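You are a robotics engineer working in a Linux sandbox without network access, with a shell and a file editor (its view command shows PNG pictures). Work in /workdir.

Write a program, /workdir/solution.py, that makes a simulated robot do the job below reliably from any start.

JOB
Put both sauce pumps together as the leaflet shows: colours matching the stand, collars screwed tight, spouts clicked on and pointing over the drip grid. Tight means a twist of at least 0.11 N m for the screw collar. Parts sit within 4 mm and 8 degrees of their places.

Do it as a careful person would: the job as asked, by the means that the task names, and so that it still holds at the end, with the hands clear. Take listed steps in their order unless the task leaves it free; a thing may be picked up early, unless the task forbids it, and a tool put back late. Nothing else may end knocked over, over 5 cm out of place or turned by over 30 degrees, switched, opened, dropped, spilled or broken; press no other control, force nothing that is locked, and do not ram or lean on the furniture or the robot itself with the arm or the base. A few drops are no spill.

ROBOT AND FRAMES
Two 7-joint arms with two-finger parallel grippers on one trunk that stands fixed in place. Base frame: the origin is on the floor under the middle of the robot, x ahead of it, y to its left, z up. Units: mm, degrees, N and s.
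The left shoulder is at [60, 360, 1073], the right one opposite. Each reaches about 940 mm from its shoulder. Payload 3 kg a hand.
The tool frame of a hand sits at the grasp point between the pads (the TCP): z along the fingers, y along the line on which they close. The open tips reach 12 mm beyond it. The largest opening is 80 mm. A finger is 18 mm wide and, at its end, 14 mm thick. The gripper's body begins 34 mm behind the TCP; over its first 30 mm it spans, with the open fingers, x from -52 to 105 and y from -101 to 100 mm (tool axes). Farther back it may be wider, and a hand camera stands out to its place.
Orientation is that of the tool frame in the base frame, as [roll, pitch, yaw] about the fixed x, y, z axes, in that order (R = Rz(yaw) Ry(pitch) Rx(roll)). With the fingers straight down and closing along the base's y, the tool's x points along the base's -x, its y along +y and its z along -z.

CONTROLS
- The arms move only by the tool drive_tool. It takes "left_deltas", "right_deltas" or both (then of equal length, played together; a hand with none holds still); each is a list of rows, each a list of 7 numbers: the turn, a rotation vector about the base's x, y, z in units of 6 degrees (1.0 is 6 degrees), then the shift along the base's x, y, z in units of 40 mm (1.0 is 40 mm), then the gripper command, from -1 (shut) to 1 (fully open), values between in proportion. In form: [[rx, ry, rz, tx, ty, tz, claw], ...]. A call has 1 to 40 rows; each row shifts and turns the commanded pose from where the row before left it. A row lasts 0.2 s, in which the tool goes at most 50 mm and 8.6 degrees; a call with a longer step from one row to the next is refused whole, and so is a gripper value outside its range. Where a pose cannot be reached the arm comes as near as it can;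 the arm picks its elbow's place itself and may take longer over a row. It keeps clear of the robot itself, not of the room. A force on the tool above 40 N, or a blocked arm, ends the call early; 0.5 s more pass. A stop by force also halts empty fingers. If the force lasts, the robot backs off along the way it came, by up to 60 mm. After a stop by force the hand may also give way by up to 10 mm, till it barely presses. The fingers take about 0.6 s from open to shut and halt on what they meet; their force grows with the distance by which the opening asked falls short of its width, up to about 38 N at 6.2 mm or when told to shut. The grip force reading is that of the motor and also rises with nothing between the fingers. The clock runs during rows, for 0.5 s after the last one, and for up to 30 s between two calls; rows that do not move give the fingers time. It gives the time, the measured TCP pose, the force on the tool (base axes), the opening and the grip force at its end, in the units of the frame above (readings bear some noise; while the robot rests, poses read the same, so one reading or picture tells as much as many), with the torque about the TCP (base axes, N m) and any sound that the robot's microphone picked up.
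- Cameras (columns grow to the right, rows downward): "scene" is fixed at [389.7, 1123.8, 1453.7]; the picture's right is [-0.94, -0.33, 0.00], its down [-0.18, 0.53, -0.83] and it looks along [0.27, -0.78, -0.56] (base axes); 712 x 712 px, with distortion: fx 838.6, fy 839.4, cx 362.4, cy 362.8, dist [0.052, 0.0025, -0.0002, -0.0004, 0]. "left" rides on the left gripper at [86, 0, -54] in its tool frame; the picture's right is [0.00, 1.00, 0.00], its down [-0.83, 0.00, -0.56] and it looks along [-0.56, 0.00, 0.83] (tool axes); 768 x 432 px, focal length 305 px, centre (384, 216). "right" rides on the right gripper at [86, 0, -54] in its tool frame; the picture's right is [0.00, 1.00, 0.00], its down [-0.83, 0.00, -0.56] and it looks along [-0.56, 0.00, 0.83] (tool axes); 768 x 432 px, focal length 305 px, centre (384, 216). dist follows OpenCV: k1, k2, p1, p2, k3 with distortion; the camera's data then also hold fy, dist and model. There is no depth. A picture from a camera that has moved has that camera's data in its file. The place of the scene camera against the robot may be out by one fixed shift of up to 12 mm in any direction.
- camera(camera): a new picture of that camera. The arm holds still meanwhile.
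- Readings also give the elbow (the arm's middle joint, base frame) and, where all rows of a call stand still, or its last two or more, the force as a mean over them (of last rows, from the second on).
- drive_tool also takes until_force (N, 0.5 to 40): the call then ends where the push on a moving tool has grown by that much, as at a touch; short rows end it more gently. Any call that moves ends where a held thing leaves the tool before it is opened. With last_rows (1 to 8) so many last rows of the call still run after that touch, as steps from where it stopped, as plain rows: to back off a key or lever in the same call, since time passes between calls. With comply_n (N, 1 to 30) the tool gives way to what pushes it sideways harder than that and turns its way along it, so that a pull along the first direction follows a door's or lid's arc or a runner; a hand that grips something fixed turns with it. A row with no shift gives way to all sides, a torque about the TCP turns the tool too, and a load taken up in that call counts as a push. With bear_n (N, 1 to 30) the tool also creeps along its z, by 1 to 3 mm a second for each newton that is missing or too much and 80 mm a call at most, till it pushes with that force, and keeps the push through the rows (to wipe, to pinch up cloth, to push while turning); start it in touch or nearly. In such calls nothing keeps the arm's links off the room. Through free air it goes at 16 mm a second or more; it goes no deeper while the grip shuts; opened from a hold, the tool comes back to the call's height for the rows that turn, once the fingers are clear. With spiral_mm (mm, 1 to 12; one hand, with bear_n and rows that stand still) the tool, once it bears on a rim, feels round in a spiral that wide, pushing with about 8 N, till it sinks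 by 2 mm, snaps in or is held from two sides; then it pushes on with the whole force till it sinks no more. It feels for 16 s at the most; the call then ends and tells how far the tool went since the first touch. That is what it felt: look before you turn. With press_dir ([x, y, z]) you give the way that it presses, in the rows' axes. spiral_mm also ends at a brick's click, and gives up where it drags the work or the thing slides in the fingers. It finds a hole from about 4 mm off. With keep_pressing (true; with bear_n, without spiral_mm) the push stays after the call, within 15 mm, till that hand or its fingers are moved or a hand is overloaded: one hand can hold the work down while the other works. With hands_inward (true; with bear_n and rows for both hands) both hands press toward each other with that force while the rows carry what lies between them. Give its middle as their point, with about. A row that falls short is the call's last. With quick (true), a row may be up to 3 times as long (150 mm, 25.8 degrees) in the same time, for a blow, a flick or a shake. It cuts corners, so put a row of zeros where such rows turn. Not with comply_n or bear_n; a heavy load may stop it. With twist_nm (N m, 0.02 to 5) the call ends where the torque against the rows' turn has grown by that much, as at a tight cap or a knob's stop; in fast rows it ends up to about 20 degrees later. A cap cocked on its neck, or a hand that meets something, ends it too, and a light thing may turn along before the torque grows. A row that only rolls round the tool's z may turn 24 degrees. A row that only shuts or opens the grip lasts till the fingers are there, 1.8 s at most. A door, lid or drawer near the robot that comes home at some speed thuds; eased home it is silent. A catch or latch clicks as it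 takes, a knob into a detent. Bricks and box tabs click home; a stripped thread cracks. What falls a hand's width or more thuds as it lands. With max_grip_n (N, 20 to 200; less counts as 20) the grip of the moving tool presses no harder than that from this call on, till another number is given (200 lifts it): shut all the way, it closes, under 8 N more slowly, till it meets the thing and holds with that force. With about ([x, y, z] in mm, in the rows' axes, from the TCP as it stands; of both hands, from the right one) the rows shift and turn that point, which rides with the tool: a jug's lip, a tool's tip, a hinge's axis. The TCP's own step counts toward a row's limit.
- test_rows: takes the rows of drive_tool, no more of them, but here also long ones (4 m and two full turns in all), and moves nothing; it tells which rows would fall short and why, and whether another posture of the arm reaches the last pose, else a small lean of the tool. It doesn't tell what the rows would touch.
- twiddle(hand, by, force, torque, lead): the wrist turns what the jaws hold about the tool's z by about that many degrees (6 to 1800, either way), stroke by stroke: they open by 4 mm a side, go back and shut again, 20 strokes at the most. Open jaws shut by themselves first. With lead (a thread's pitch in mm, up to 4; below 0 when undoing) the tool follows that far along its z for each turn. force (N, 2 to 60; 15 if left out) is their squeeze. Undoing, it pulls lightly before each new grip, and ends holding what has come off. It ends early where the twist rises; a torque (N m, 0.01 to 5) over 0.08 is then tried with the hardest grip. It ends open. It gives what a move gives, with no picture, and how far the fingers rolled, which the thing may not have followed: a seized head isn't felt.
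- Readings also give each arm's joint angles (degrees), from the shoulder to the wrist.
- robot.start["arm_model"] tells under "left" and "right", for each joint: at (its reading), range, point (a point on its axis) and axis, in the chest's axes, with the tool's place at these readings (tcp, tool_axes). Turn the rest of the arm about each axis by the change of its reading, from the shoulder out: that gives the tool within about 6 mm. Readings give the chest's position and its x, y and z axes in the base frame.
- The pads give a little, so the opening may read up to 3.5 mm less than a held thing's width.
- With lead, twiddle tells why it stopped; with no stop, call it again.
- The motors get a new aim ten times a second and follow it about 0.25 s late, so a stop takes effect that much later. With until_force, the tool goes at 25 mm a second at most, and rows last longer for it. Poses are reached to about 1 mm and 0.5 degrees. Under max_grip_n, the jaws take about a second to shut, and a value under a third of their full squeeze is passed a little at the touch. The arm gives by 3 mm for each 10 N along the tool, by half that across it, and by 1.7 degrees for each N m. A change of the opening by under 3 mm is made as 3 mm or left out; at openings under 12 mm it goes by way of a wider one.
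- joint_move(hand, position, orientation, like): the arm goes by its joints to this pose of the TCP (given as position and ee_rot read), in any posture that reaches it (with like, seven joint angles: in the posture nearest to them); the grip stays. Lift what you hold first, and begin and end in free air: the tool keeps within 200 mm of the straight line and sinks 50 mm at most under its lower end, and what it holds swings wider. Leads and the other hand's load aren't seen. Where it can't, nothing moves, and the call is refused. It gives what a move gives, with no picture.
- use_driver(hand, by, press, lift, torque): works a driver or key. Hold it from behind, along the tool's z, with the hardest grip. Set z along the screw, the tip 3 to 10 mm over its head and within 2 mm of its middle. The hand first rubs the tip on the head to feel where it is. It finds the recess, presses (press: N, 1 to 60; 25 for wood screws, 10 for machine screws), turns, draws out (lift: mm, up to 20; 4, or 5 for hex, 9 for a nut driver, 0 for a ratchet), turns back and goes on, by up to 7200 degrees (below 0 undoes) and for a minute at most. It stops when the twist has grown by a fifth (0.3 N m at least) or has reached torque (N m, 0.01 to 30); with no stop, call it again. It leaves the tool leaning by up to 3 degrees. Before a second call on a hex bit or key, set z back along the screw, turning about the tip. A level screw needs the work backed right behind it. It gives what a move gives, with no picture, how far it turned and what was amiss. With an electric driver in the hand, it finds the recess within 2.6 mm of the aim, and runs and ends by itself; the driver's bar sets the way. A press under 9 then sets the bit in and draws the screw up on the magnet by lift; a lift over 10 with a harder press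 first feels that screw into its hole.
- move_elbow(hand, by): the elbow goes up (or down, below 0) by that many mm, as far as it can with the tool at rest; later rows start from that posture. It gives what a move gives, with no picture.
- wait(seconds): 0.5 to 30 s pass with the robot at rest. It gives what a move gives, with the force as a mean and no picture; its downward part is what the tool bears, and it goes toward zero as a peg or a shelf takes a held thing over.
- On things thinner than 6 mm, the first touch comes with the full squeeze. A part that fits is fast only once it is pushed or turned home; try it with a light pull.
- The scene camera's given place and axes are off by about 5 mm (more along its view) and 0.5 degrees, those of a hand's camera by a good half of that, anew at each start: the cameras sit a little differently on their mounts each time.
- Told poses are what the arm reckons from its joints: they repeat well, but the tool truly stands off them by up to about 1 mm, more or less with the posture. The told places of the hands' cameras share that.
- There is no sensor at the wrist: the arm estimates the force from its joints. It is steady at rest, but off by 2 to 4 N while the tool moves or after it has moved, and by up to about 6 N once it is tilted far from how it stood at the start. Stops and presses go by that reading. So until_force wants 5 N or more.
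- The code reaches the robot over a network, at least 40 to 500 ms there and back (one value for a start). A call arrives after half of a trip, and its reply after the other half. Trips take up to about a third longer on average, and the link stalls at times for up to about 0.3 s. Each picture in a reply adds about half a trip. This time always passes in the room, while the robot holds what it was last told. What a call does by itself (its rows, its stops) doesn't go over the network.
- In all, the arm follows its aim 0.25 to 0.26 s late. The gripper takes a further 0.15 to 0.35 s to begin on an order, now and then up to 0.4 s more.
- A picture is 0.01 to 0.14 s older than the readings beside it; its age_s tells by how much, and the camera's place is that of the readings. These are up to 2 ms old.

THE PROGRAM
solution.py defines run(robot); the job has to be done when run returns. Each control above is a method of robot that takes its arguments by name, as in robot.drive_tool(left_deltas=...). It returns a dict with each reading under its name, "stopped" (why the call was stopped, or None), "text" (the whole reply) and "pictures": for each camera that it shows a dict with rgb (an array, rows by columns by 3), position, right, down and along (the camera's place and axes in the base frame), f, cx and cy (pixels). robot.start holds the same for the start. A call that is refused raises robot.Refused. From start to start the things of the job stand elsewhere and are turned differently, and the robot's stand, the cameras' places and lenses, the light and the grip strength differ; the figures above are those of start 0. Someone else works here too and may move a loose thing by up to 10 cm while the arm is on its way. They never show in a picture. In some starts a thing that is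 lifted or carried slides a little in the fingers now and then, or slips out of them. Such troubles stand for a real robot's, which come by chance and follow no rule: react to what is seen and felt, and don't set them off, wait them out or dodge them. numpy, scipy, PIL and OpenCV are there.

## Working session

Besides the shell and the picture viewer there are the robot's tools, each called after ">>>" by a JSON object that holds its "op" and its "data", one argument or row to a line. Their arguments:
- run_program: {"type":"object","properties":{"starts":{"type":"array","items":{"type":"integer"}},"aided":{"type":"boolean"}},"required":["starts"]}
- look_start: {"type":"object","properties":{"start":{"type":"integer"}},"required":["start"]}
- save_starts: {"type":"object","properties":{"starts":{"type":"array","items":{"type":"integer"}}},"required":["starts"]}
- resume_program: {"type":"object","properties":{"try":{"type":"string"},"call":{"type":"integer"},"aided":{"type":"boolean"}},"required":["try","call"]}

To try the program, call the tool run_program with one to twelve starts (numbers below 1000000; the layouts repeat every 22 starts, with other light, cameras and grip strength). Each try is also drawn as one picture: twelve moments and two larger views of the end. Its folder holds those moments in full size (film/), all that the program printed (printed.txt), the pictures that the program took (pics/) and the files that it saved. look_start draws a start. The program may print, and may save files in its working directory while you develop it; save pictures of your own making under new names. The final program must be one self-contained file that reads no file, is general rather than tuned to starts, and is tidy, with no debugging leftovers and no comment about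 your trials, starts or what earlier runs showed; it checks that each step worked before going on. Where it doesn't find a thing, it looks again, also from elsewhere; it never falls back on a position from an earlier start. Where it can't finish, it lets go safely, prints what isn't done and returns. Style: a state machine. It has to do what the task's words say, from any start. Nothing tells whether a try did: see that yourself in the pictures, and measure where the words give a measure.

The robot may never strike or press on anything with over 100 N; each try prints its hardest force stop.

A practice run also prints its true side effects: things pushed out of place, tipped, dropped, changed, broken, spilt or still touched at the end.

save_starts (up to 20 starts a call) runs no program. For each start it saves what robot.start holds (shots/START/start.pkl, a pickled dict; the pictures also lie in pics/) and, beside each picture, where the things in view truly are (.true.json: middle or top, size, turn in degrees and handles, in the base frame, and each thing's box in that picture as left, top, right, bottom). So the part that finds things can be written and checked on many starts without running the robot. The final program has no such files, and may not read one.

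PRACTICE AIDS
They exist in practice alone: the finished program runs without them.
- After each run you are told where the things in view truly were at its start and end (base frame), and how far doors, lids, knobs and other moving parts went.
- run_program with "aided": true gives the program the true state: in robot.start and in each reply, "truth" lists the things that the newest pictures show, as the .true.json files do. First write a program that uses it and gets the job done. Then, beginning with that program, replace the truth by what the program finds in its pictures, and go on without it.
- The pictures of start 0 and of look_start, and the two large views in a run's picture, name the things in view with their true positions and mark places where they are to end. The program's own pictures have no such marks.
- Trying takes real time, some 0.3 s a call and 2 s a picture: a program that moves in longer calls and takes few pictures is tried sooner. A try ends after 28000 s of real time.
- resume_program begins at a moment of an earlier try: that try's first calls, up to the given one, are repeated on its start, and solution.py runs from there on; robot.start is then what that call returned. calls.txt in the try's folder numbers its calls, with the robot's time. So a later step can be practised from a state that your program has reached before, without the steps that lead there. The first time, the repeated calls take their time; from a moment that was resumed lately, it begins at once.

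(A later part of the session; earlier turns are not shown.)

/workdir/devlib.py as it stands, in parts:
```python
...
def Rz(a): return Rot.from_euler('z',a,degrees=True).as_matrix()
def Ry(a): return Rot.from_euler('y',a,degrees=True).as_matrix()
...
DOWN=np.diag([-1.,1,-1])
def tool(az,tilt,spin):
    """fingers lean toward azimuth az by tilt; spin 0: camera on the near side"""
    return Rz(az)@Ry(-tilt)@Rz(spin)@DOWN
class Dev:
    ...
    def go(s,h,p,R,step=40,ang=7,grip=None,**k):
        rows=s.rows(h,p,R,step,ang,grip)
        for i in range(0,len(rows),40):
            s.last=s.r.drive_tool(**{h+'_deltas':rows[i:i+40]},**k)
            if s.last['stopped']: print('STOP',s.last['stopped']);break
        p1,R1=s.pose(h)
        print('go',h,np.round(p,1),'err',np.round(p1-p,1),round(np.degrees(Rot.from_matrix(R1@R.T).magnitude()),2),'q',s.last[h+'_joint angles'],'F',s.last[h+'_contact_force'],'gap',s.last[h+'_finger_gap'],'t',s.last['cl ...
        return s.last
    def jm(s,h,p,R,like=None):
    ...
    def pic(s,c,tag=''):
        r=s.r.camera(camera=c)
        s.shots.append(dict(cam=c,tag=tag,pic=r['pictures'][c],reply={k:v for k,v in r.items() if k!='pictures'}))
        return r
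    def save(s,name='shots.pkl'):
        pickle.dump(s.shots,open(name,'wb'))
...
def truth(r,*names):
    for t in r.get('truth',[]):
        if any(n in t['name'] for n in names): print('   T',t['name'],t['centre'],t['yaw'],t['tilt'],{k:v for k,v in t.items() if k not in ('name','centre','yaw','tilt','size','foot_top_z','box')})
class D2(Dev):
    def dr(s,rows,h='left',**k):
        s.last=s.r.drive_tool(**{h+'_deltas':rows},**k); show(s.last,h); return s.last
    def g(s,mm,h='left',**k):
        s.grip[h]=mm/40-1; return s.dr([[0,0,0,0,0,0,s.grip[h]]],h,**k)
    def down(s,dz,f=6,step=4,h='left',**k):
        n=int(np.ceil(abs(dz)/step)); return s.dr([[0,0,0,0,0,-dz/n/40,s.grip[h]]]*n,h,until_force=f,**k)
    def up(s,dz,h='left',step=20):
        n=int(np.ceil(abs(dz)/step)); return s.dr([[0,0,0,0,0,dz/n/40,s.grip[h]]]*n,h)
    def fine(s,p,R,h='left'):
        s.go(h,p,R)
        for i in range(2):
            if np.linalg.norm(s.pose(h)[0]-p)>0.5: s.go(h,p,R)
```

View /workdir/tmp/a.png

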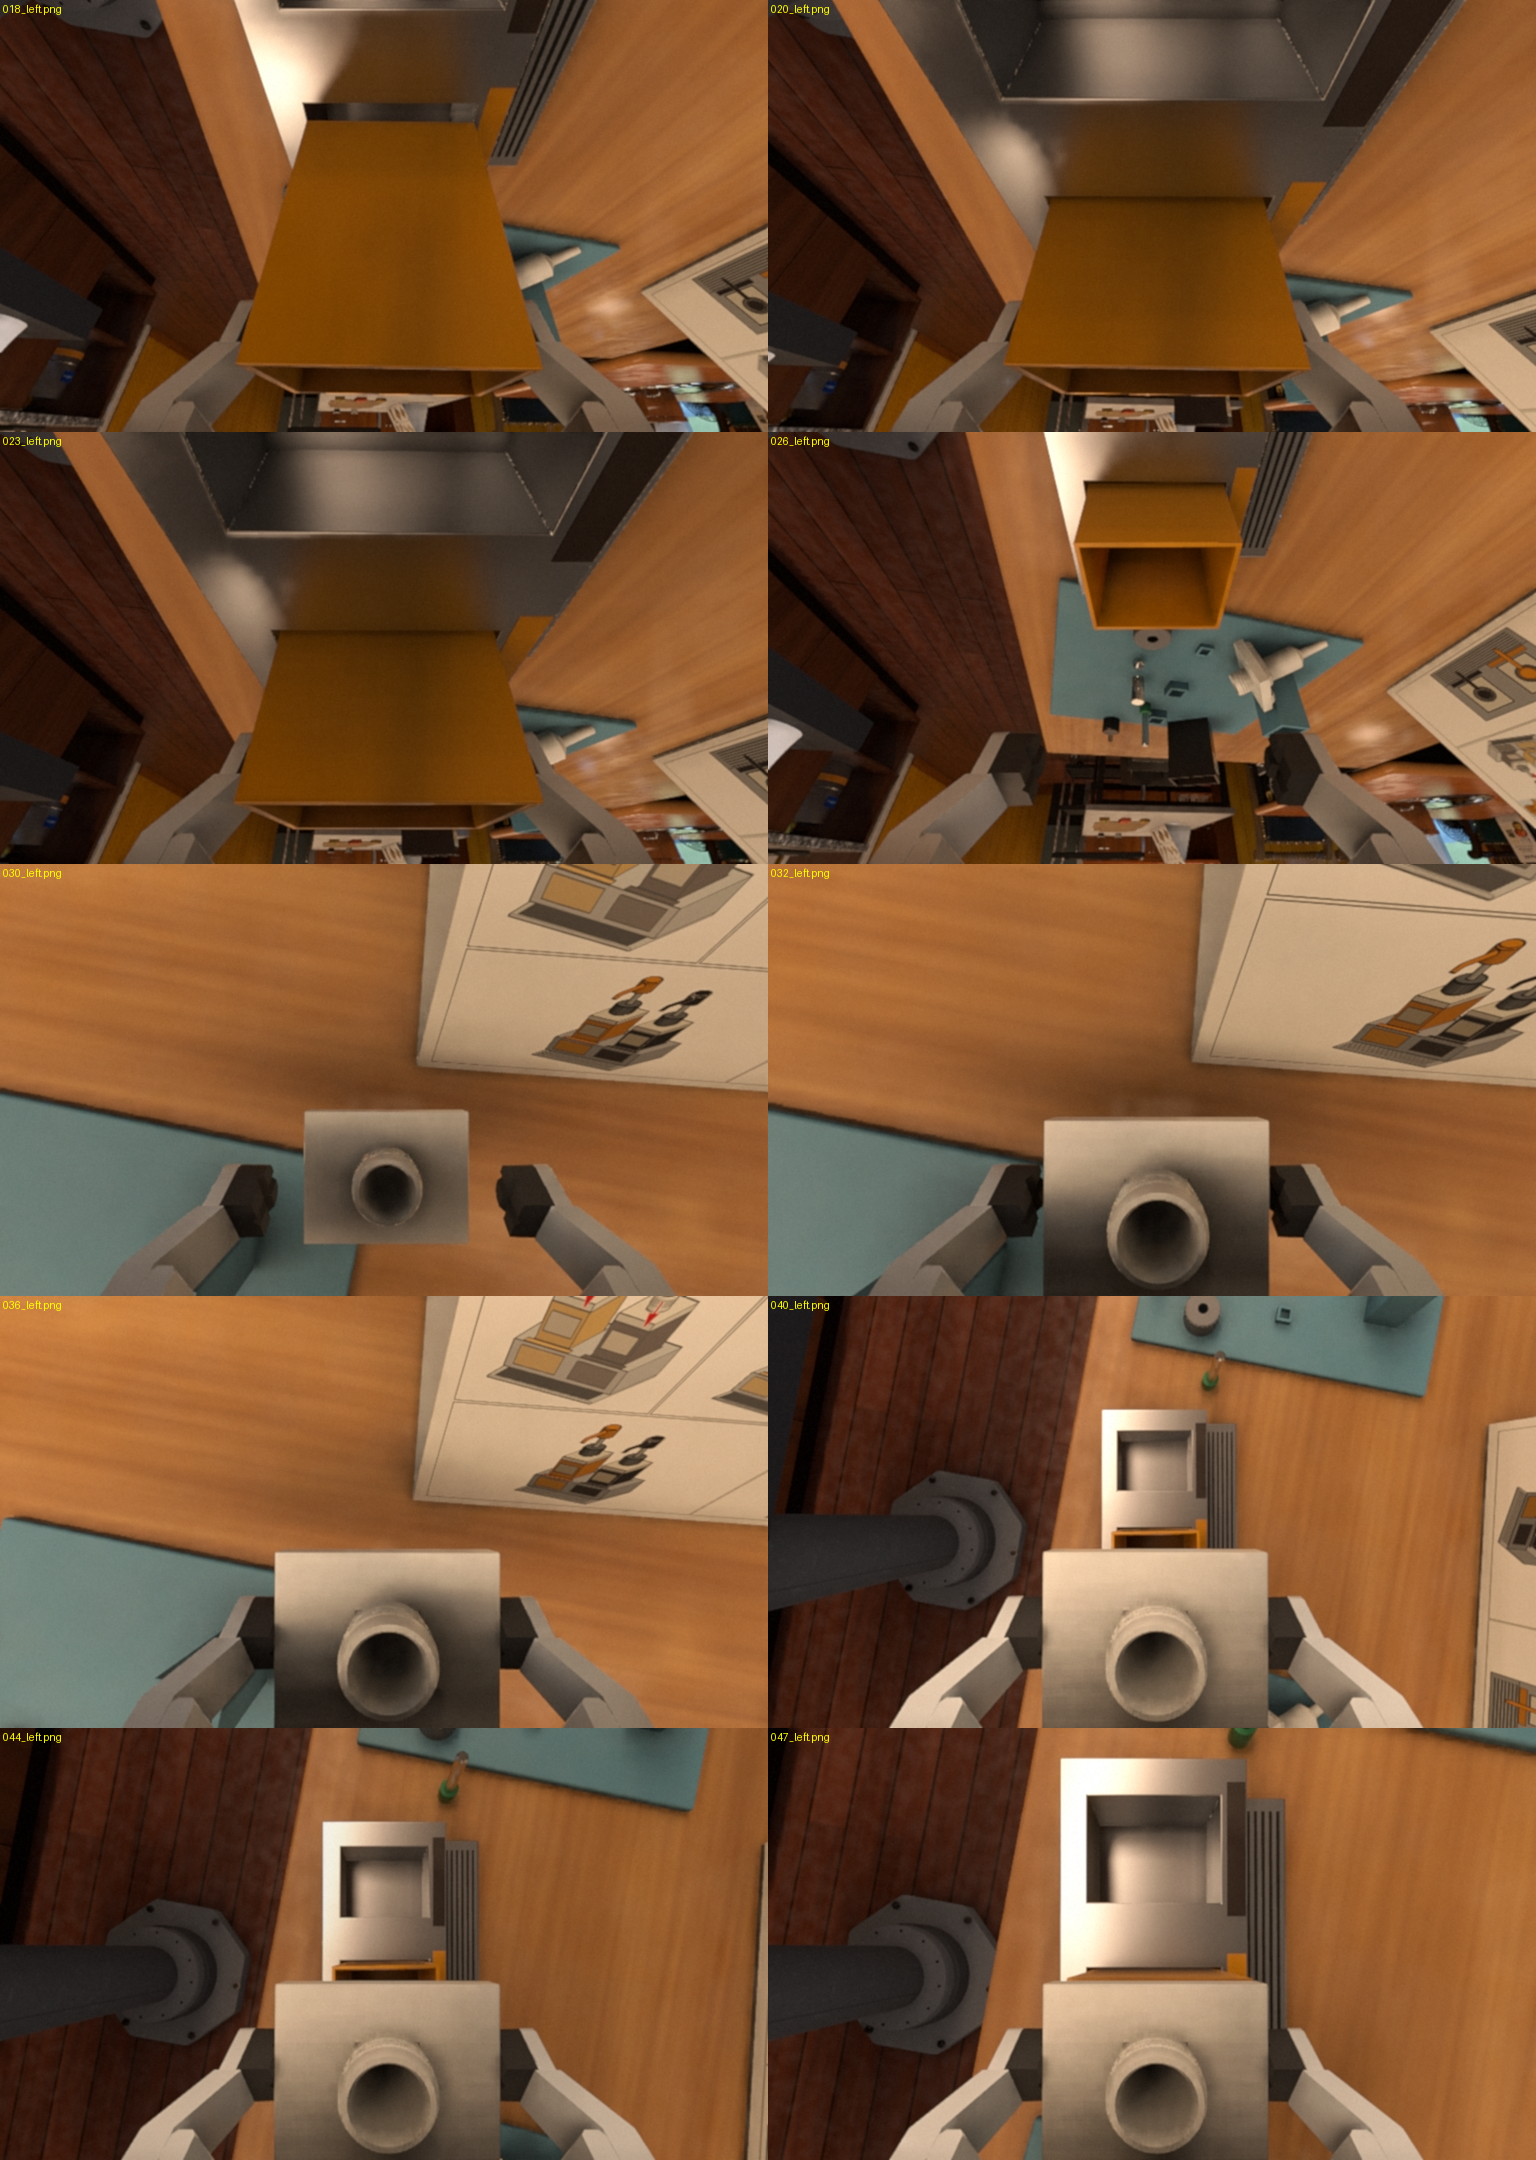

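```bash
cd /workdir; cat > tmp/e6.py <<'E'
PO=np.array([665.4,161.5,0])
def run(robot):
    d=D2(robot); t0=time.time(); Z=np.array([0,0,1.]); d.grip['left']=-1
    Rr=Rz(80)@Ry(-(80-34.17))@DOWN
    d.jm('right',[640,-20,890],Rr,like=[30,40,0,90,0,40,0]); d.pic('right')
    for i in range(4):
        d.dr([[0,0,0,0,0,-.05,-1]]+[[0,0,0,0,0,0,-1]]*2); truth(d.last,'barrel')
    d.pic('right')
    d.down(20,f=15,step=2); truth(d.pic('right'),'barrel')
    d.save()
E
cat devlib.py tmp/e6.py > solution.py
```

```text
(no output)
```

>>> {"op": "resume_program", "data": {
  "try": "runs/007_start0",
  "call": 39,
  "aided": true
}}

```text
start 0: the program ran to its end; ended at 89 s after 9 calls; force stops 0; side effects: pump jar oil is still touched; pump lid oil is still touched; picture: runs/008_start0/film.png
truly, at the start (base frame, mm): pump stand middle [677.0, 211.0, 765.0], turned 101.0 degrees; sesame oil jar middle [821.0, 635.0, 793.0], turned 16.0 degrees; pump barrel middle [946.0, 378.0, 793.0], turned -170.0 degrees; valve ball middle [736.0, 669.0, 755.0], turned -139.0 degrees; pump spring middle [613.0, 457.0, 765.0], turned -151.0 degrees; pump plunger middle [691.0, 356.0, 771.0], turned 12.0 degrees; soy sauce jar middle [805.0, -214.0, 793.0], turned 118.0 degrees; pump barrel middle [834.0, 16.0, 767.0], turned -149.0 degrees; valve ball middle [686.0, -29.0, 755.0], turned -99.0 degrees; pump spring middle [693.0, -74.0, 765.0], turned -87.0 degrees; pump plunger middle [715.0, -145.0, 779.0], turned -141.0 degrees; screw collar middle [669.0, 421.0, 757.0], turned 70.0 degrees; sesame oil spout middle [725.0, 564.0, 759.0], turned -44.0 degrees; screw collar middle [690.0, 34.0, 757.0], turned -37.0 degrees; soy sauce spout middle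 [673.0, -241.0, 759.0], turned 4.0 degrees; pump rack middle [751.0, -85.0, 782.0], turned -95.0 degrees
truly, at the end (base frame, mm): pump stand middle [676.0, 211.0, 765.0], turned 100.0 degrees; sesame oil jar middle [667.0, 162.0, 793.0], turned -80.0 degrees; pump barrel middle [667.0, 161.0, 821.0], turned -79.0 degrees; valve ball middle [736.0, 669.0, 755.0], turned -139.0 degrees; pump spring middle [613.0, 457.0, 765.0], turned -151.0 degrees; pump plunger middle [691.0, 356.0, 771.0], turned 12.0 degrees; soy sauce jar middle [796.0, -200.0, 793.0], turned 95.0 degrees; pump barrel middle [834.0, 16.0, 767.0], turned -149.0 degrees; valve ball middle [686.0, -29.0, 755.0], turned -99.0 degrees; pump spring middle [693.0, -74.0, 765.0], turned -87.0 degrees; screw collar middle [669.0, 421.0, 757.0], turned 70.0 degrees; sesame oil spout middle [725.0, 564.0, 759.0], turned -44.0 degrees; screw collar middle [690.0, 34.0, 757.0], turned -37.0 degrees; pump rack middle [751.0, -85.0, 782.0], turned -95.0 degrees; pump rack middle [764.0, 530.0, 782.0], turned -91.0 degrees; sauce pumps leaflet middle [1120.0, 167.0, 873.0], turned -84.0 degrees
jm right [640 -20 890] err [-0.3  0.  -0.6] 0.16 q [-31.8, 55.7, 60.2, 117.0, -12.3, 11.1, -62.1] t 80.4 None
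  t 82.2 [664.6, 161.7, 852.9] [179.3, -34.9, 100.8] F [0.2, 0.3, 4.3] M [0.01, -0.18, 0.27] gap 69.9 37.8
   T pump barrel [665.0, 161.0, 822.0] -80.0 0 {}
   T pump barrel [834.0, 16.0, 767.0] -149.0 73 {}
  t 83.6 [664.9, 161.7, 852.7] [178.9, -34.9, 101.1] F [-1.1, 1.5, 8.5] M [0.04, -0.36, 0.33] gap 69.9 38.2
   T pump barrel [665.0, 161.0, 822.0] -80.0 1 {}
   T pump barrel [834.0, 16.0, 767.0] -149.0 73 {}
  t 85.0 [665.5, 161.7, 852.2] [178.6, -34.9, 101.3] F [-2.1, 2.0, 11.0] M [0.05, -0.45, 0.33] gap 69.9 38.5
   T pump barrel [666.0, 161.0, 822.0] -80.0 1 {}
   T pump barrel [834.0, 16.0, 767.0] -149.0 73 {}
  t 86.4 [665.6, 161.7, 851.9] [178.2, -34.8, 101.4] F [-1.5, 1.6, 14.9] M [0.04, -0.58, 0.36] gap 69.9 37.7
   T pump barrel [666.0, 161.0, 822.0] -80.0 1 {}
   T pump barrel [834.0, 16.0, 767.0] -149.0 73 {}
  t 88.6 [666.4, 161.3, 850.8] [177.8, -35.1, 102.0] F [0.4, -0.1, 1.9] M [-0.11, -0.08, 0.25] gap 69.9 38.0
   >> stopped in row 5 (left hand): the force on the tool changed by as much as was asked; the commanded pose now lies on the row's line, as far along as the tool got
   T pump barrel [667.0, 161.0, 820.0] -79.0 2 {}
   T pump barrel [834.0, 16.0, 767.0] -149.0 73 {}
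```

```bash
cd /workdir; R=$(ls -d runs/*|tail -1); echo $R; python3 - <<E
from PIL import Image
import glob
fs=sorted(glob.glob('$R/pics/*right.png'))[-3:]
M=Image.new('RGB',(1500,700))
for i,f in enumerate(fs): M.paste(Image.open(f).rotate(180).crop((234,0,534,420)).resize((500,700),Image.BICUBIC),(i*500,0))
M.save('tmp/a.png')
E
```

```text
runs/008_start0
```

View /workdir/tmp/a.png

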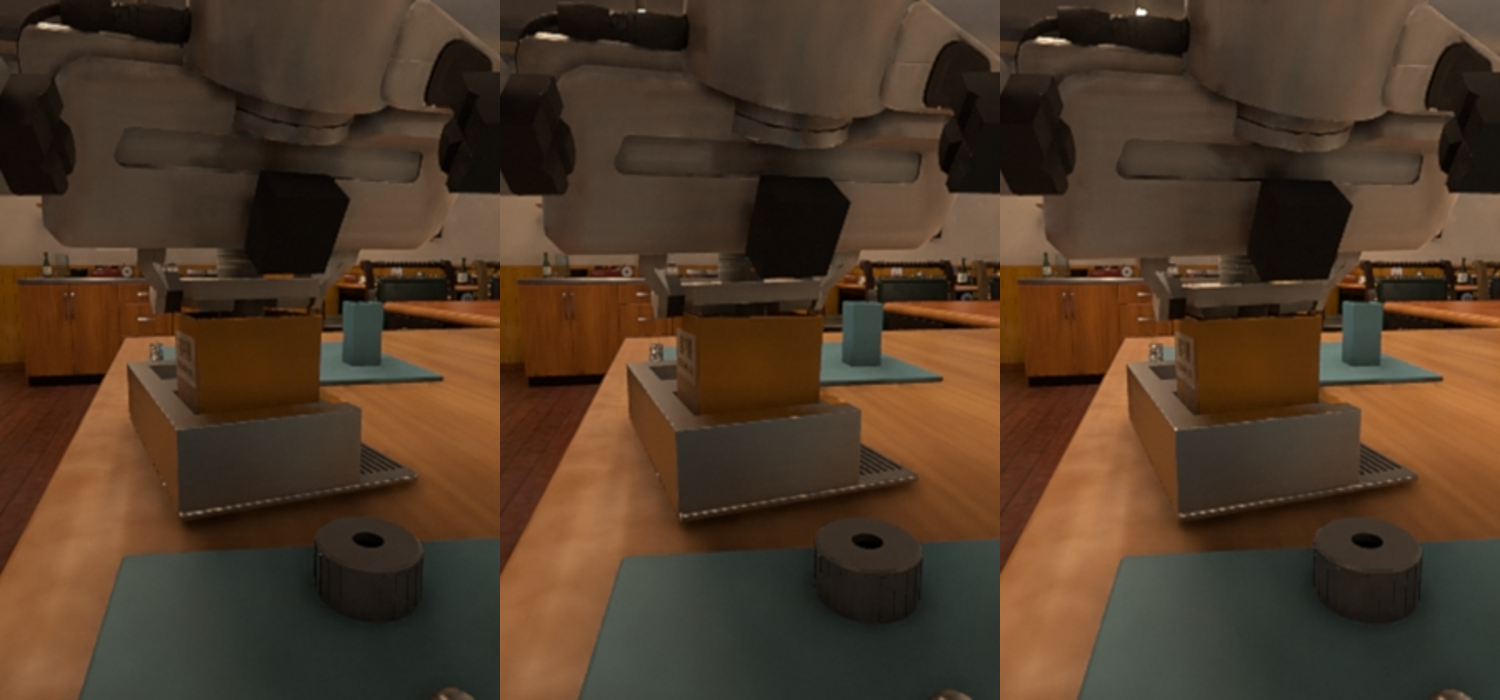

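```bash
cd /workdir
cat > tmp/e7.py <<'E'
PO=np.array([665.2,161.7,0])
def run(robot):
    d=D2(robot); t0=time.time(); Z=np.array([0,0,1.]); d.grip['left']=-1
    Rr=Rz(70)@Ry(-(78-34.17))@DOWN
    d.jm('right',[620,20,915],Rr,like=[30,40,0,90,0,40,0])
    d.g(80); truth(d.last,'barrel'); d.up(90)
    R=tool(0,0,10)
    d.go('left',PO+920*Z,R); truth(d.pic('right'),'barrel'); d.g(40); d.go('left',PO+875*Z,R); d.down(14); d.g(0)
    d.up(40); truth(d.pic('right'),'barrel'); d.pic('left')
    d.down(50,f=15); truth(d.pic('right'),'barrel')
    for i in range(2): d.dr([[0,0,0,0,0,.05,-1]]+[[0,0,0,0,0,0,-1]]*2); truth(d.last,'barrel')
    d.down(10); d.g(40); d.up(90); truth(d.pic('left'),'barrel')
    d.jm('right',[620,-400,1000],DOWN,like=[0,20,0,100,0,60,0])
    # ball
    p=np.array([735.4,670.4,0]); R=tool(0,0,-60)
    d.go('left',p+950*Z,R,grip=-.3); d.go('left',p+790*Z,R); truth(d.pic('left'),'ball'); d.down(35); d.up(1); d.g(0,max_grip_n=20); d.up(50); truth(d.pic('left'),'ball')
    d.up(150); R=tool(0,0,10); d.go('left',PO+960*Z,R); d.fine(PO+890*Z,R); truth(d.pic('left'),'ball'); d.down(20); d.up(1); d.g(24); d.up(80); truth(d.pic('left'),'ball')
    # spring
    p=np.array([611.8,457.6,0]); R=tool(0,0,0)
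    d.go('left',p+950*Z,R,grip=-.2); d.go('left',p+810*Z,R); truth(d.pic('left'),'spring'); d.down(28); d.g(0,max_grip_n=20); d.up(50); truth(d.pic('left'),'spring')
    d.up(130); R=tool(0,0,10); d.go('left',PO+960*Z,R); d.fine(PO+906*Z,R); truth(d.pic('left'),'spring'); d.down(35); d.up(1); d.g(24); d.up(80); truth(d.pic('left'),'spring','ball')
    # plunger
    p=np.array([690.3,356.4,0]); R=tool(0,0,0)
    d.go('left',p+950*Z,R,grip=-.3); d.go('left',p+825*Z,R); truth(d.pic('left'),'plunger'); d.down(30); d.g(0,max_grip_n=200); d.up(50); truth(d.pic('left'),'plunger')
    d.up(130); R=tool(0,0,10); d.go('left',PO+975*Z,R); d.fine(PO+927*Z,R); truth(d.pic('left'),'plunger'); d.down(50); truth(d.pic('left'),'plunger','spring')
    for i in range(4): d.dr([[0,0,0,0,0,-.05,-1]]+[[0,0,0,0,0,0,-1]]*2)
    d.up(9); d.g(24); d.up(60); truth(d.pic('left'),'plunger','spring','ball','barrel')
    d.save()
E
cat devlib.py tmp/e7.py > solution.py
```

```text
(no output)
```

>>> {"op": "resume_program", "data": {
  "try": "runs/007_start0",
  "call": 39,
  "aided": true
}}

```text
start 0: the program ran to its end; ended at 191 s after 80 calls; force stops 0; side effects: none; picture: runs/009_start0/film.png
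truly, at the start (base frame, mm): pump stand middle [677.0, 211.0, 765.0], turned 101.0 degrees; sesame oil jar middle [821.0, 635.0, 793.0], turned 16.0 degrees; pump barrel middle [946.0, 378.0, 793.0], turned -170.0 degrees; valve ball middle [736.0, 669.0, 755.0], turned -139.0 degrees; pump spring middle [613.0, 457.0, 765.0], turned -151.0 degrees; pump plunger middle [691.0, 356.0, 771.0], turned 12.0 degrees; soy sauce jar middle [805.0, -214.0, 793.0], turned 118.0 degrees; pump barrel middle [834.0, 16.0, 767.0], turned -149.0 degrees; valve ball middle [686.0, -29.0, 755.0], turned -99.0 degrees; pump spring middle [693.0, -74.0, 765.0], turned -87.0 degrees; pump plunger middle [715.0, -145.0, 779.0], turned -141.0 degrees; screw collar middle [669.0, 421.0, 757.0], turned 70.0 degrees; sesame oil spout middle [725.0, 564.0, 759.0], turned -44.0 degrees; screw collar middle [690.0, 34.0, 757.0], turned -37.0 degrees; soy sauce spout middle [673.0, -241.0, 759.0], turned 4.0 degrees; pump rack middle [751.0, -85.0, 782.0], turned -95.0 degrees
truly, at the end (base frame, mm): pump stand middle [676.0, 211.0, 765.0], turned 100.0 degrees; sesame oil jar middle [666.0, 161.0, 793.0], turned -80.0 degrees; pump barrel middle [666.0, 161.0, 813.0], turned -79.0 degrees; pump plunger middle [664.0, 162.0, 876.0], turned 20.0 degrees; soy sauce jar middle [805.0, -214.0, 793.0], turned 118.0 degrees; pump barrel middle [834.0, 16.0, 767.0], turned -149.0 degrees; valve ball middle [686.0, -29.0, 755.0], turned -99.0 degrees; pump spring middle [693.0, -74.0, 765.0], turned -87.0 degrees; pump plunger middle [715.0, -145.0, 779.0], turned -141.0 degrees; screw collar middle [669.0, 421.0, 757.0], turned 70.0 degrees; sesame oil spout middle [725.0, 564.0, 759.0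], turned -44.0 degrees; screw collar middle [690.0, 34.0, 757.0], turned -37.0 degrees; soy sauce spout middle [673.0, -241.0, 759.0], turned 4.0 degrees; pump rack middle [751.0, -85.0, 782.0], turned -95.0 degrees; pump rack middle [764.0, 530.0, 782.0], turned -91.0 degrees
.2
   T pump plunger [691.0, 357.0, 821.0] 13.0 0 {}
   T pump plunger [715.0, -145.0, 779.0] -141.0 0 {}
  t 172.3 [690.2, 356.9, 974.4] [179.9, 0.2, -179.8] F [0.4, 1.8, -0.2] M [-0.17, 0.05, -0.08] gap 9.7 38.0
go left [665.2 161.7 975. ] err [0.7 0.5 0.6] 0.33 q [48.6, 24.6, -34.0, 104.4, 15.8, 56.0, 18.0] F [-0.6, 0.7, 2.7] gap 9.7 t 174.1
go left [665.2 161.7 927. ] err [-0.2  0.2 -0.9] 0.28 q [48.1, 28.8, -33.1, 106.2, 19.9, 50.9, 15.6] F [-0.4, -0.7, 0.1] gap 9.7 t 175.4
go left [665.2 161.7 927. ] err [ 0.  -0.8  0.5] 0.28 q [48.2, 28.8, -33.1, 106.1, 19.9, 51.1, 15.7] F [-0.5, -0.5, -0.1] gap 9.7 t 176.4
go left [665.2 161.7 927. ] err [-0.3  0.1  0.1] 0.51 q [48.3, 28.6, -33.2, 106.6, 19.6, 50.3, 15.4] F [-0.4, -0.6, -0.2] gap 9.7 t 177.4
   T pump plunger [665.0, 161.0, 904.0] 23.0 0 {}
   T pump plunger [715.0, -145.0, 779.0] -141.0 0 {}
  t 180.7 [665.7, 161.7, 898.6] [179.9, 0.4, -170.3] F [-0.2, 0.2, 1.3] M [0.03, -0.02, 0.0] gap 9.7 38.0
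   >> stopped in row 10 (left hand): the force on the tool changed by as much as was asked; the commanded pose now lies on the row's line, as far along as the tool got
   T pump spring [664.0, 161.0, 827.0] -124.0 0 {}
   T pump plunger [666.0, 161.0, 876.0] 24.0 0 {}
   T pump spring [693.0, -74.0, 765.0] -87.0 0 {}
   T pump plunger [715.0, -145.0, 779.0] -141.0 0 {}
  t 182.6 [665.9, 161.8, 898.2] [180.0, 0.4, -170.3] F [-0.9, 0.1, 3.9] M [0.07, -0.06, -0.02] gap 9.7 37.7
  t 183.9 [665.7, 162.0, 897.7] [180.0, 0.5, -170.3] F [-0.8, 0.0, 7.4] M [0.12, -0.11, 0.0] gap 9.7 38.7
  t 185.3 [666.3, 161.9, 897.5] [-179.9, 0.6, -170.3] F [-1.1, 0.0, 11.2] M [0.12, -0.09, 0.04] gap 9.7 37.4
  t 186.7 [666.4, 161.9, 897.3] [-179.9, 0.6, -170.3] F [-2.1, 0.2, 14.8] M [0.1, -0.03, 0.03] gap 9.7 37.9
  t 187.7 [664.9, 162.8, 898.7] [179.9, 0.4, -170.3] F [0.1, 0.2, 0.3] M [0.02, -0.09, -0.11] gap 9.7 38.4
  t 189.1 [664.9, 162.9, 898.7] [179.9, 0.3, -170.3] F [-0.2, 0.3, -0.3] M [0.03, -0.05, -0.1] gap 23.5 0.1
  t 190.5 [665.2, 162.3, 958.1] [179.9, 0.3, -170.3] F [0.0, -0.5, -0.6] M [0.03, -0.07, -0.13] gap 23.5 0.0
   T pump barrel [666.0, 161.0, 813.0] -79.0 0 {}
   T valve ball [668.0, 161.0, 804.0] -66.0 12 {}
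   T pump spring [666.0, 161.0, 828.0] -128.0 4 {}
   T pump plunger [664.0, 162.0, 876.0] 20.0 4 {}
   T pump barrel [834.0, 16.0, 767.0] -149.0 73 {}
   T valve ball [686.0, -29.0, 755.0] -99.0 0 {}
   T pump spring [693.0, -74.0, 765.0] -87.0 0 {}
   T pump plunger [715.0, -145.0, 779.0] -141.0 0 {}
```

```bash
cd /workdir; R=$(ls -d runs/*|tail -1); echo $R; grep -v '^go\|commanded pose' $R/printed.txt | sed 's/M \[[^]]*\]//' | grep -v '834.0, 16.0\|686.0, -29\|693.0, -74\|715.0, -145'| head -c 5500; python3 - <<E
from PIL import Image
import glob
fs=sorted(glob.glob('$R/pics/*right.png'))[-3:]
M=Image.new('RGB',(1536,1360))
for i,f in enumerate(fs): M.paste(Image.open(f).rotate(180).crop((284,100,484,300)).resize((500,500),Image.BICUBIC),(i*500,0))
fs=sorted(glob.glob('$R/pics/*left.png'))[-12:]
for i,f in enumerate(fs): M.paste(Image.open(f).crop((256,145,512,432)),((i%6)*256,500+(i//6)*290))
M.crop((0,0,1536,1080)).save('tmp/a.png')
E
```

```text
runs/009_start0
refused right [620, 20, 915] it found no way there; nothing moved
  t 79.4 [664.7, 161.9, 853.1] [179.6, -34.8, 100.5] F [1.9, -1.0, 0.0]  gap 80.0 0.0
   T pump barrel [666.0, 162.0, 813.0] -80.0 0 {}
  t 81.2 [664.5, 161.9, 943.1] [179.6, -34.8, 100.5] F [2.1, -1.0, 0.3]  gap 80.0 0.2
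   T pump barrel [666.0, 162.0, 813.0] -80.0 0 {}
  t 86.6 [665.8, 161.8, 919.7] [-179.9, -0.5, -169.9] F [-0.7, -0.1, 0.7]  gap 39.9 0.0
  t 89.4 [666.0, 161.6, 860.5] [180.0, 0.1, -169.9] F [-1.1, 0.4, 2.0]  gap 39.9 0.1
  t 91.2 [666.0, 161.7, 860.7] [180.0, 0.1, -169.9] F [-0.8, 0.4, 1.6]  gap 25.4 38.3
  t 92.4 [665.2, 161.4, 900.3] [180.0, 0.1, -169.9] F [0.2, 0.5, -0.6]  gap 25.4 37.7
   T pump barrel [666.0, 161.0, 853.0] -79.0 0 {}
  t 96.9 [666.4, 161.3, 860.5] [180.0, 0.1, -169.9] F [-0.1, -0.1, 2.3]  gap 25.4 38.1
   T pump barrel [667.0, 161.0, 813.0] -79.0 0 {}
  t 98.7 [665.8, 161.3, 862.2] [180.0, 0.1, -169.9] F [-0.4, -0.3, 0.7]  gap 25.4 38.0
   T pump barrel [667.0, 161.0, 815.0] -79.0 0 {}
  t 100.1 [665.9, 161.2, 864.1] [180.0, 0.1, -169.9] F [-0.7, -0.5, 0.8]  gap 25.4 38.1
   T pump barrel [666.0, 161.0, 817.0] -79.0 0 {}
  t 101.6 [666.2, 161.6, 860.4] [180.0, 0.0, -169.9] F [0.0, -0.6, 1.2]  gap 25.4 37.9
  t 103.0 [665.3, 161.5, 860.3] [180.0, 0.0, -169.9] F [-0.2, -0.3, 1.2]  gap 40.3 0.0
  t 104.8 [665.7, 161.8, 949.9] [179.9, 0.0, -169.9] F [-0.2, 0.6, -0.9]  gap 40.3 0.0
   T pump barrel [666.0, 161.0, 813.0] -79.0 0 {}
jm right [ 620 -400 1000] err [ 0.1 -0.1 -0.2] 0.0 q [-0.1, 6.8, -4.1, 121.0, 0.6, 52.2, -4.5] t 106.4 None
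   T valve ball [736.0, 669.0, 755.0] -139.0 0 {}
  t 114.8 [734.9, 671.2, 760.6] [179.8, 0.1, 120.3] F [-0.1, -1.5, 0.8]  gap 28.6 0.4
  t 115.8 [735.0, 671.2, 761.8] [179.7, 0.2, 120.3] F [0.0, -1.2, 0.1]  gap 28.3 0.1
  t 117.6 [734.9, 671.2, 761.7] [179.7, 0.1, 120.3] F [0.0, -1.2, 0.2]  gap 12.8 17.3
  t 119.0 [735.3, 670.6, 811.1] [179.7, 0.1, 120.3] F [-0.2, -0.6, -0.3]  gap 12.8 18.8
   T valve ball [737.0, 668.0, 805.0] -139.0 2 {}
  t 121.8 [735.0, 670.8, 962.7] [179.7, 0.1, 120.3] F [0.3, -0.6, -1.5]  gap 12.8 18.7
   T valve ball [667.0, 161.0, 883.0] -69.0 2 {}
  t 129.8 [665.6, 162.6, 878.6] [-180.0, -0.1, -170.0] F [-0.6, -0.5, 1.4]  gap 12.8 18.2
  t 130.8 [665.9, 161.7, 879.1] [-180.0, -0.1, -170.0] F [-0.8, -0.1, 0.6]  gap 12.8 18.5
  t 132.2 [665.9, 161.7, 879.2] [-180.0, -0.1, -170.0] F [-0.8, -0.1, 0.6]  gap 23.7 0.1
  t 133.8 [665.1, 162.2, 959.2] [-180.0, -0.1, -170.0] F [-0.3, -0.9, 0.8]  gap 23.7 0.0
   T valve ball [668.0, 162.0, 804.0] -69.0 2 {}
   T pump spring [613.0, 457.0, 765.0] -152.0 0 {}
  t 140.8 [612.0, 457.2, 782.3] [179.7, -0.2, -179.9] F [-1.0, 0.1, 0.2]  gap 31.7 0.1
  t 142.8 [612.0, 457.0, 782.4] [179.7, -0.2, 180.0] F [-0.9, 0.1, 0.2]  gap 15.1 18.1
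  t 144.2 [611.4, 457.3, 831.7] [179.7, -0.3, 180.0] F [-0.6, 0.0, 0.4]  gap 15.1 18.9
   T pump spring [613.0, 457.0, 815.0] -152.0 1 {}
  t 146.9 [612.2, 457.3, 962.9] [179.8, -0.2, 180.0] F [-0.2, 0.3, 0.0]  gap 15.1 18.2
   T pump spring [667.0, 162.0, 889.0] -141.0 1 {}
  t 155.6 [665.8, 161.9, 878.5] [-180.0, 0.1, -169.7] F [-0.4, 0.5, 1.4]  gap 15.1 18.5
  t 156.6 [665.8, 161.9, 879.4] [-180.0, 0.1, -169.7] F [0.0, 0.3, 0.8]  gap 15.1 18.8
  t 158.3 [665.8, 161.9, 879.4] [-180.0, 0.1, -169.7] F [-0.1, 0.4, 0.9]  gap 24.1 0.1
  t 159.9 [665.4, 162.3, 959.5] [-180.0, 0.1, -169.7] F [-0.6, 0.5, 0.0]  gap 24.1 0.1
   T valve ball [669.0, 160.0, 804.0] -66.0 11 {}
   T pump spring [666.0, 160.0, 828.0] -124.0 6 {}
   T pump plunger [691.0, 356.0, 771.0] 12.0 0 {}
  t 166.8 [690.9, 357.5, 794.3] [179.9, 0.3, -179.8] F [-0.1, -0.2, 0.7]  gap 28.1 0.0
  t 168.2 [690.8, 357.5, 794.2] [179.9, 0.2, -179.8] F [-0.2, 0.0, 0.6]  gap 9.7 38.0
  t 169.6 [690.1, 357.4, 843.8] [179.9, 0.2, -179.8] F [-1.3, -1.0, -1.6]  gap 9.7 38.2
   T pump plunger [691.0, 357.0, 821.0] 13.0 0 {}
  t 172.3 [690.2, 356.9, 974.4] [179.9, 0.2, -179.8] F [0.4, 1.8, -0.2]  gap 9.7 38.0
   T pump plunger [665.0, 161.0, 904.0] 23.0 0 {}
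  t 180.7 [665.7, 161.7, 898.6] [179.9, 0.4, -170.3] F [-0.2, 0.2, 1.3]  gap 9.7 38.0
   T pump spring [664.0, 161.0, 827.0] -124.0 0 {}
   T pump plunger [666.0, 161.0, 876.0] 24.0 0 {}
  t 182.6 [665.9, 161.8, 898.2] [180.0, 0.4, -170.3] F [-0.9, 0.1, 3.9]  gap 9.7 37.7
  t 183.9 [665.7, 162.0, 897.7] [180.0, 0.5, -170.3] F [-0.8, 0.0, 7.4]  gap 9.7 38.7
  t 185.3 [666.3, 161.9, 897.5] [-179.9, 0.6, -170.3] F [-1.1, 0.0, 11.2]  gap 9.7 37.4
  t 186.7 [666.4, 161.9, 897.3] [-179.9, 0.6, -170.3] F [-2.1, 0.2, 14.8]  gap 9.7 37.9
  t 187.7 [664.9, 162.8, 898.7] [179.9, 0.4, -170.3] F [0.1, 0.2, 0.3]  gap 9.7 38.4
  t 189.1 [664.9, 162.9, 898.7] [179.9, 0.3, -170.3] F [-0.2, 0.3, -0.3]  gap 23.5 0.1
  t 190.5 [665.2, 162.3, 958.1] [179.9, 0.3, -170.3] F [0.0, -0.5, -0.6]  gap 23.5 0.0
   T pump barrel [666.0, 161.0, 813.0] -79.0 0 {}
   T valve ball [668.0, 161.0, 804.0] -66.0 12 {}
   T pump spring [666.0, 161.0, 828.0] -128.0 4 {}
   T pump plunger [664.0, 162.0, 876.0] 20.0 4 {}
```

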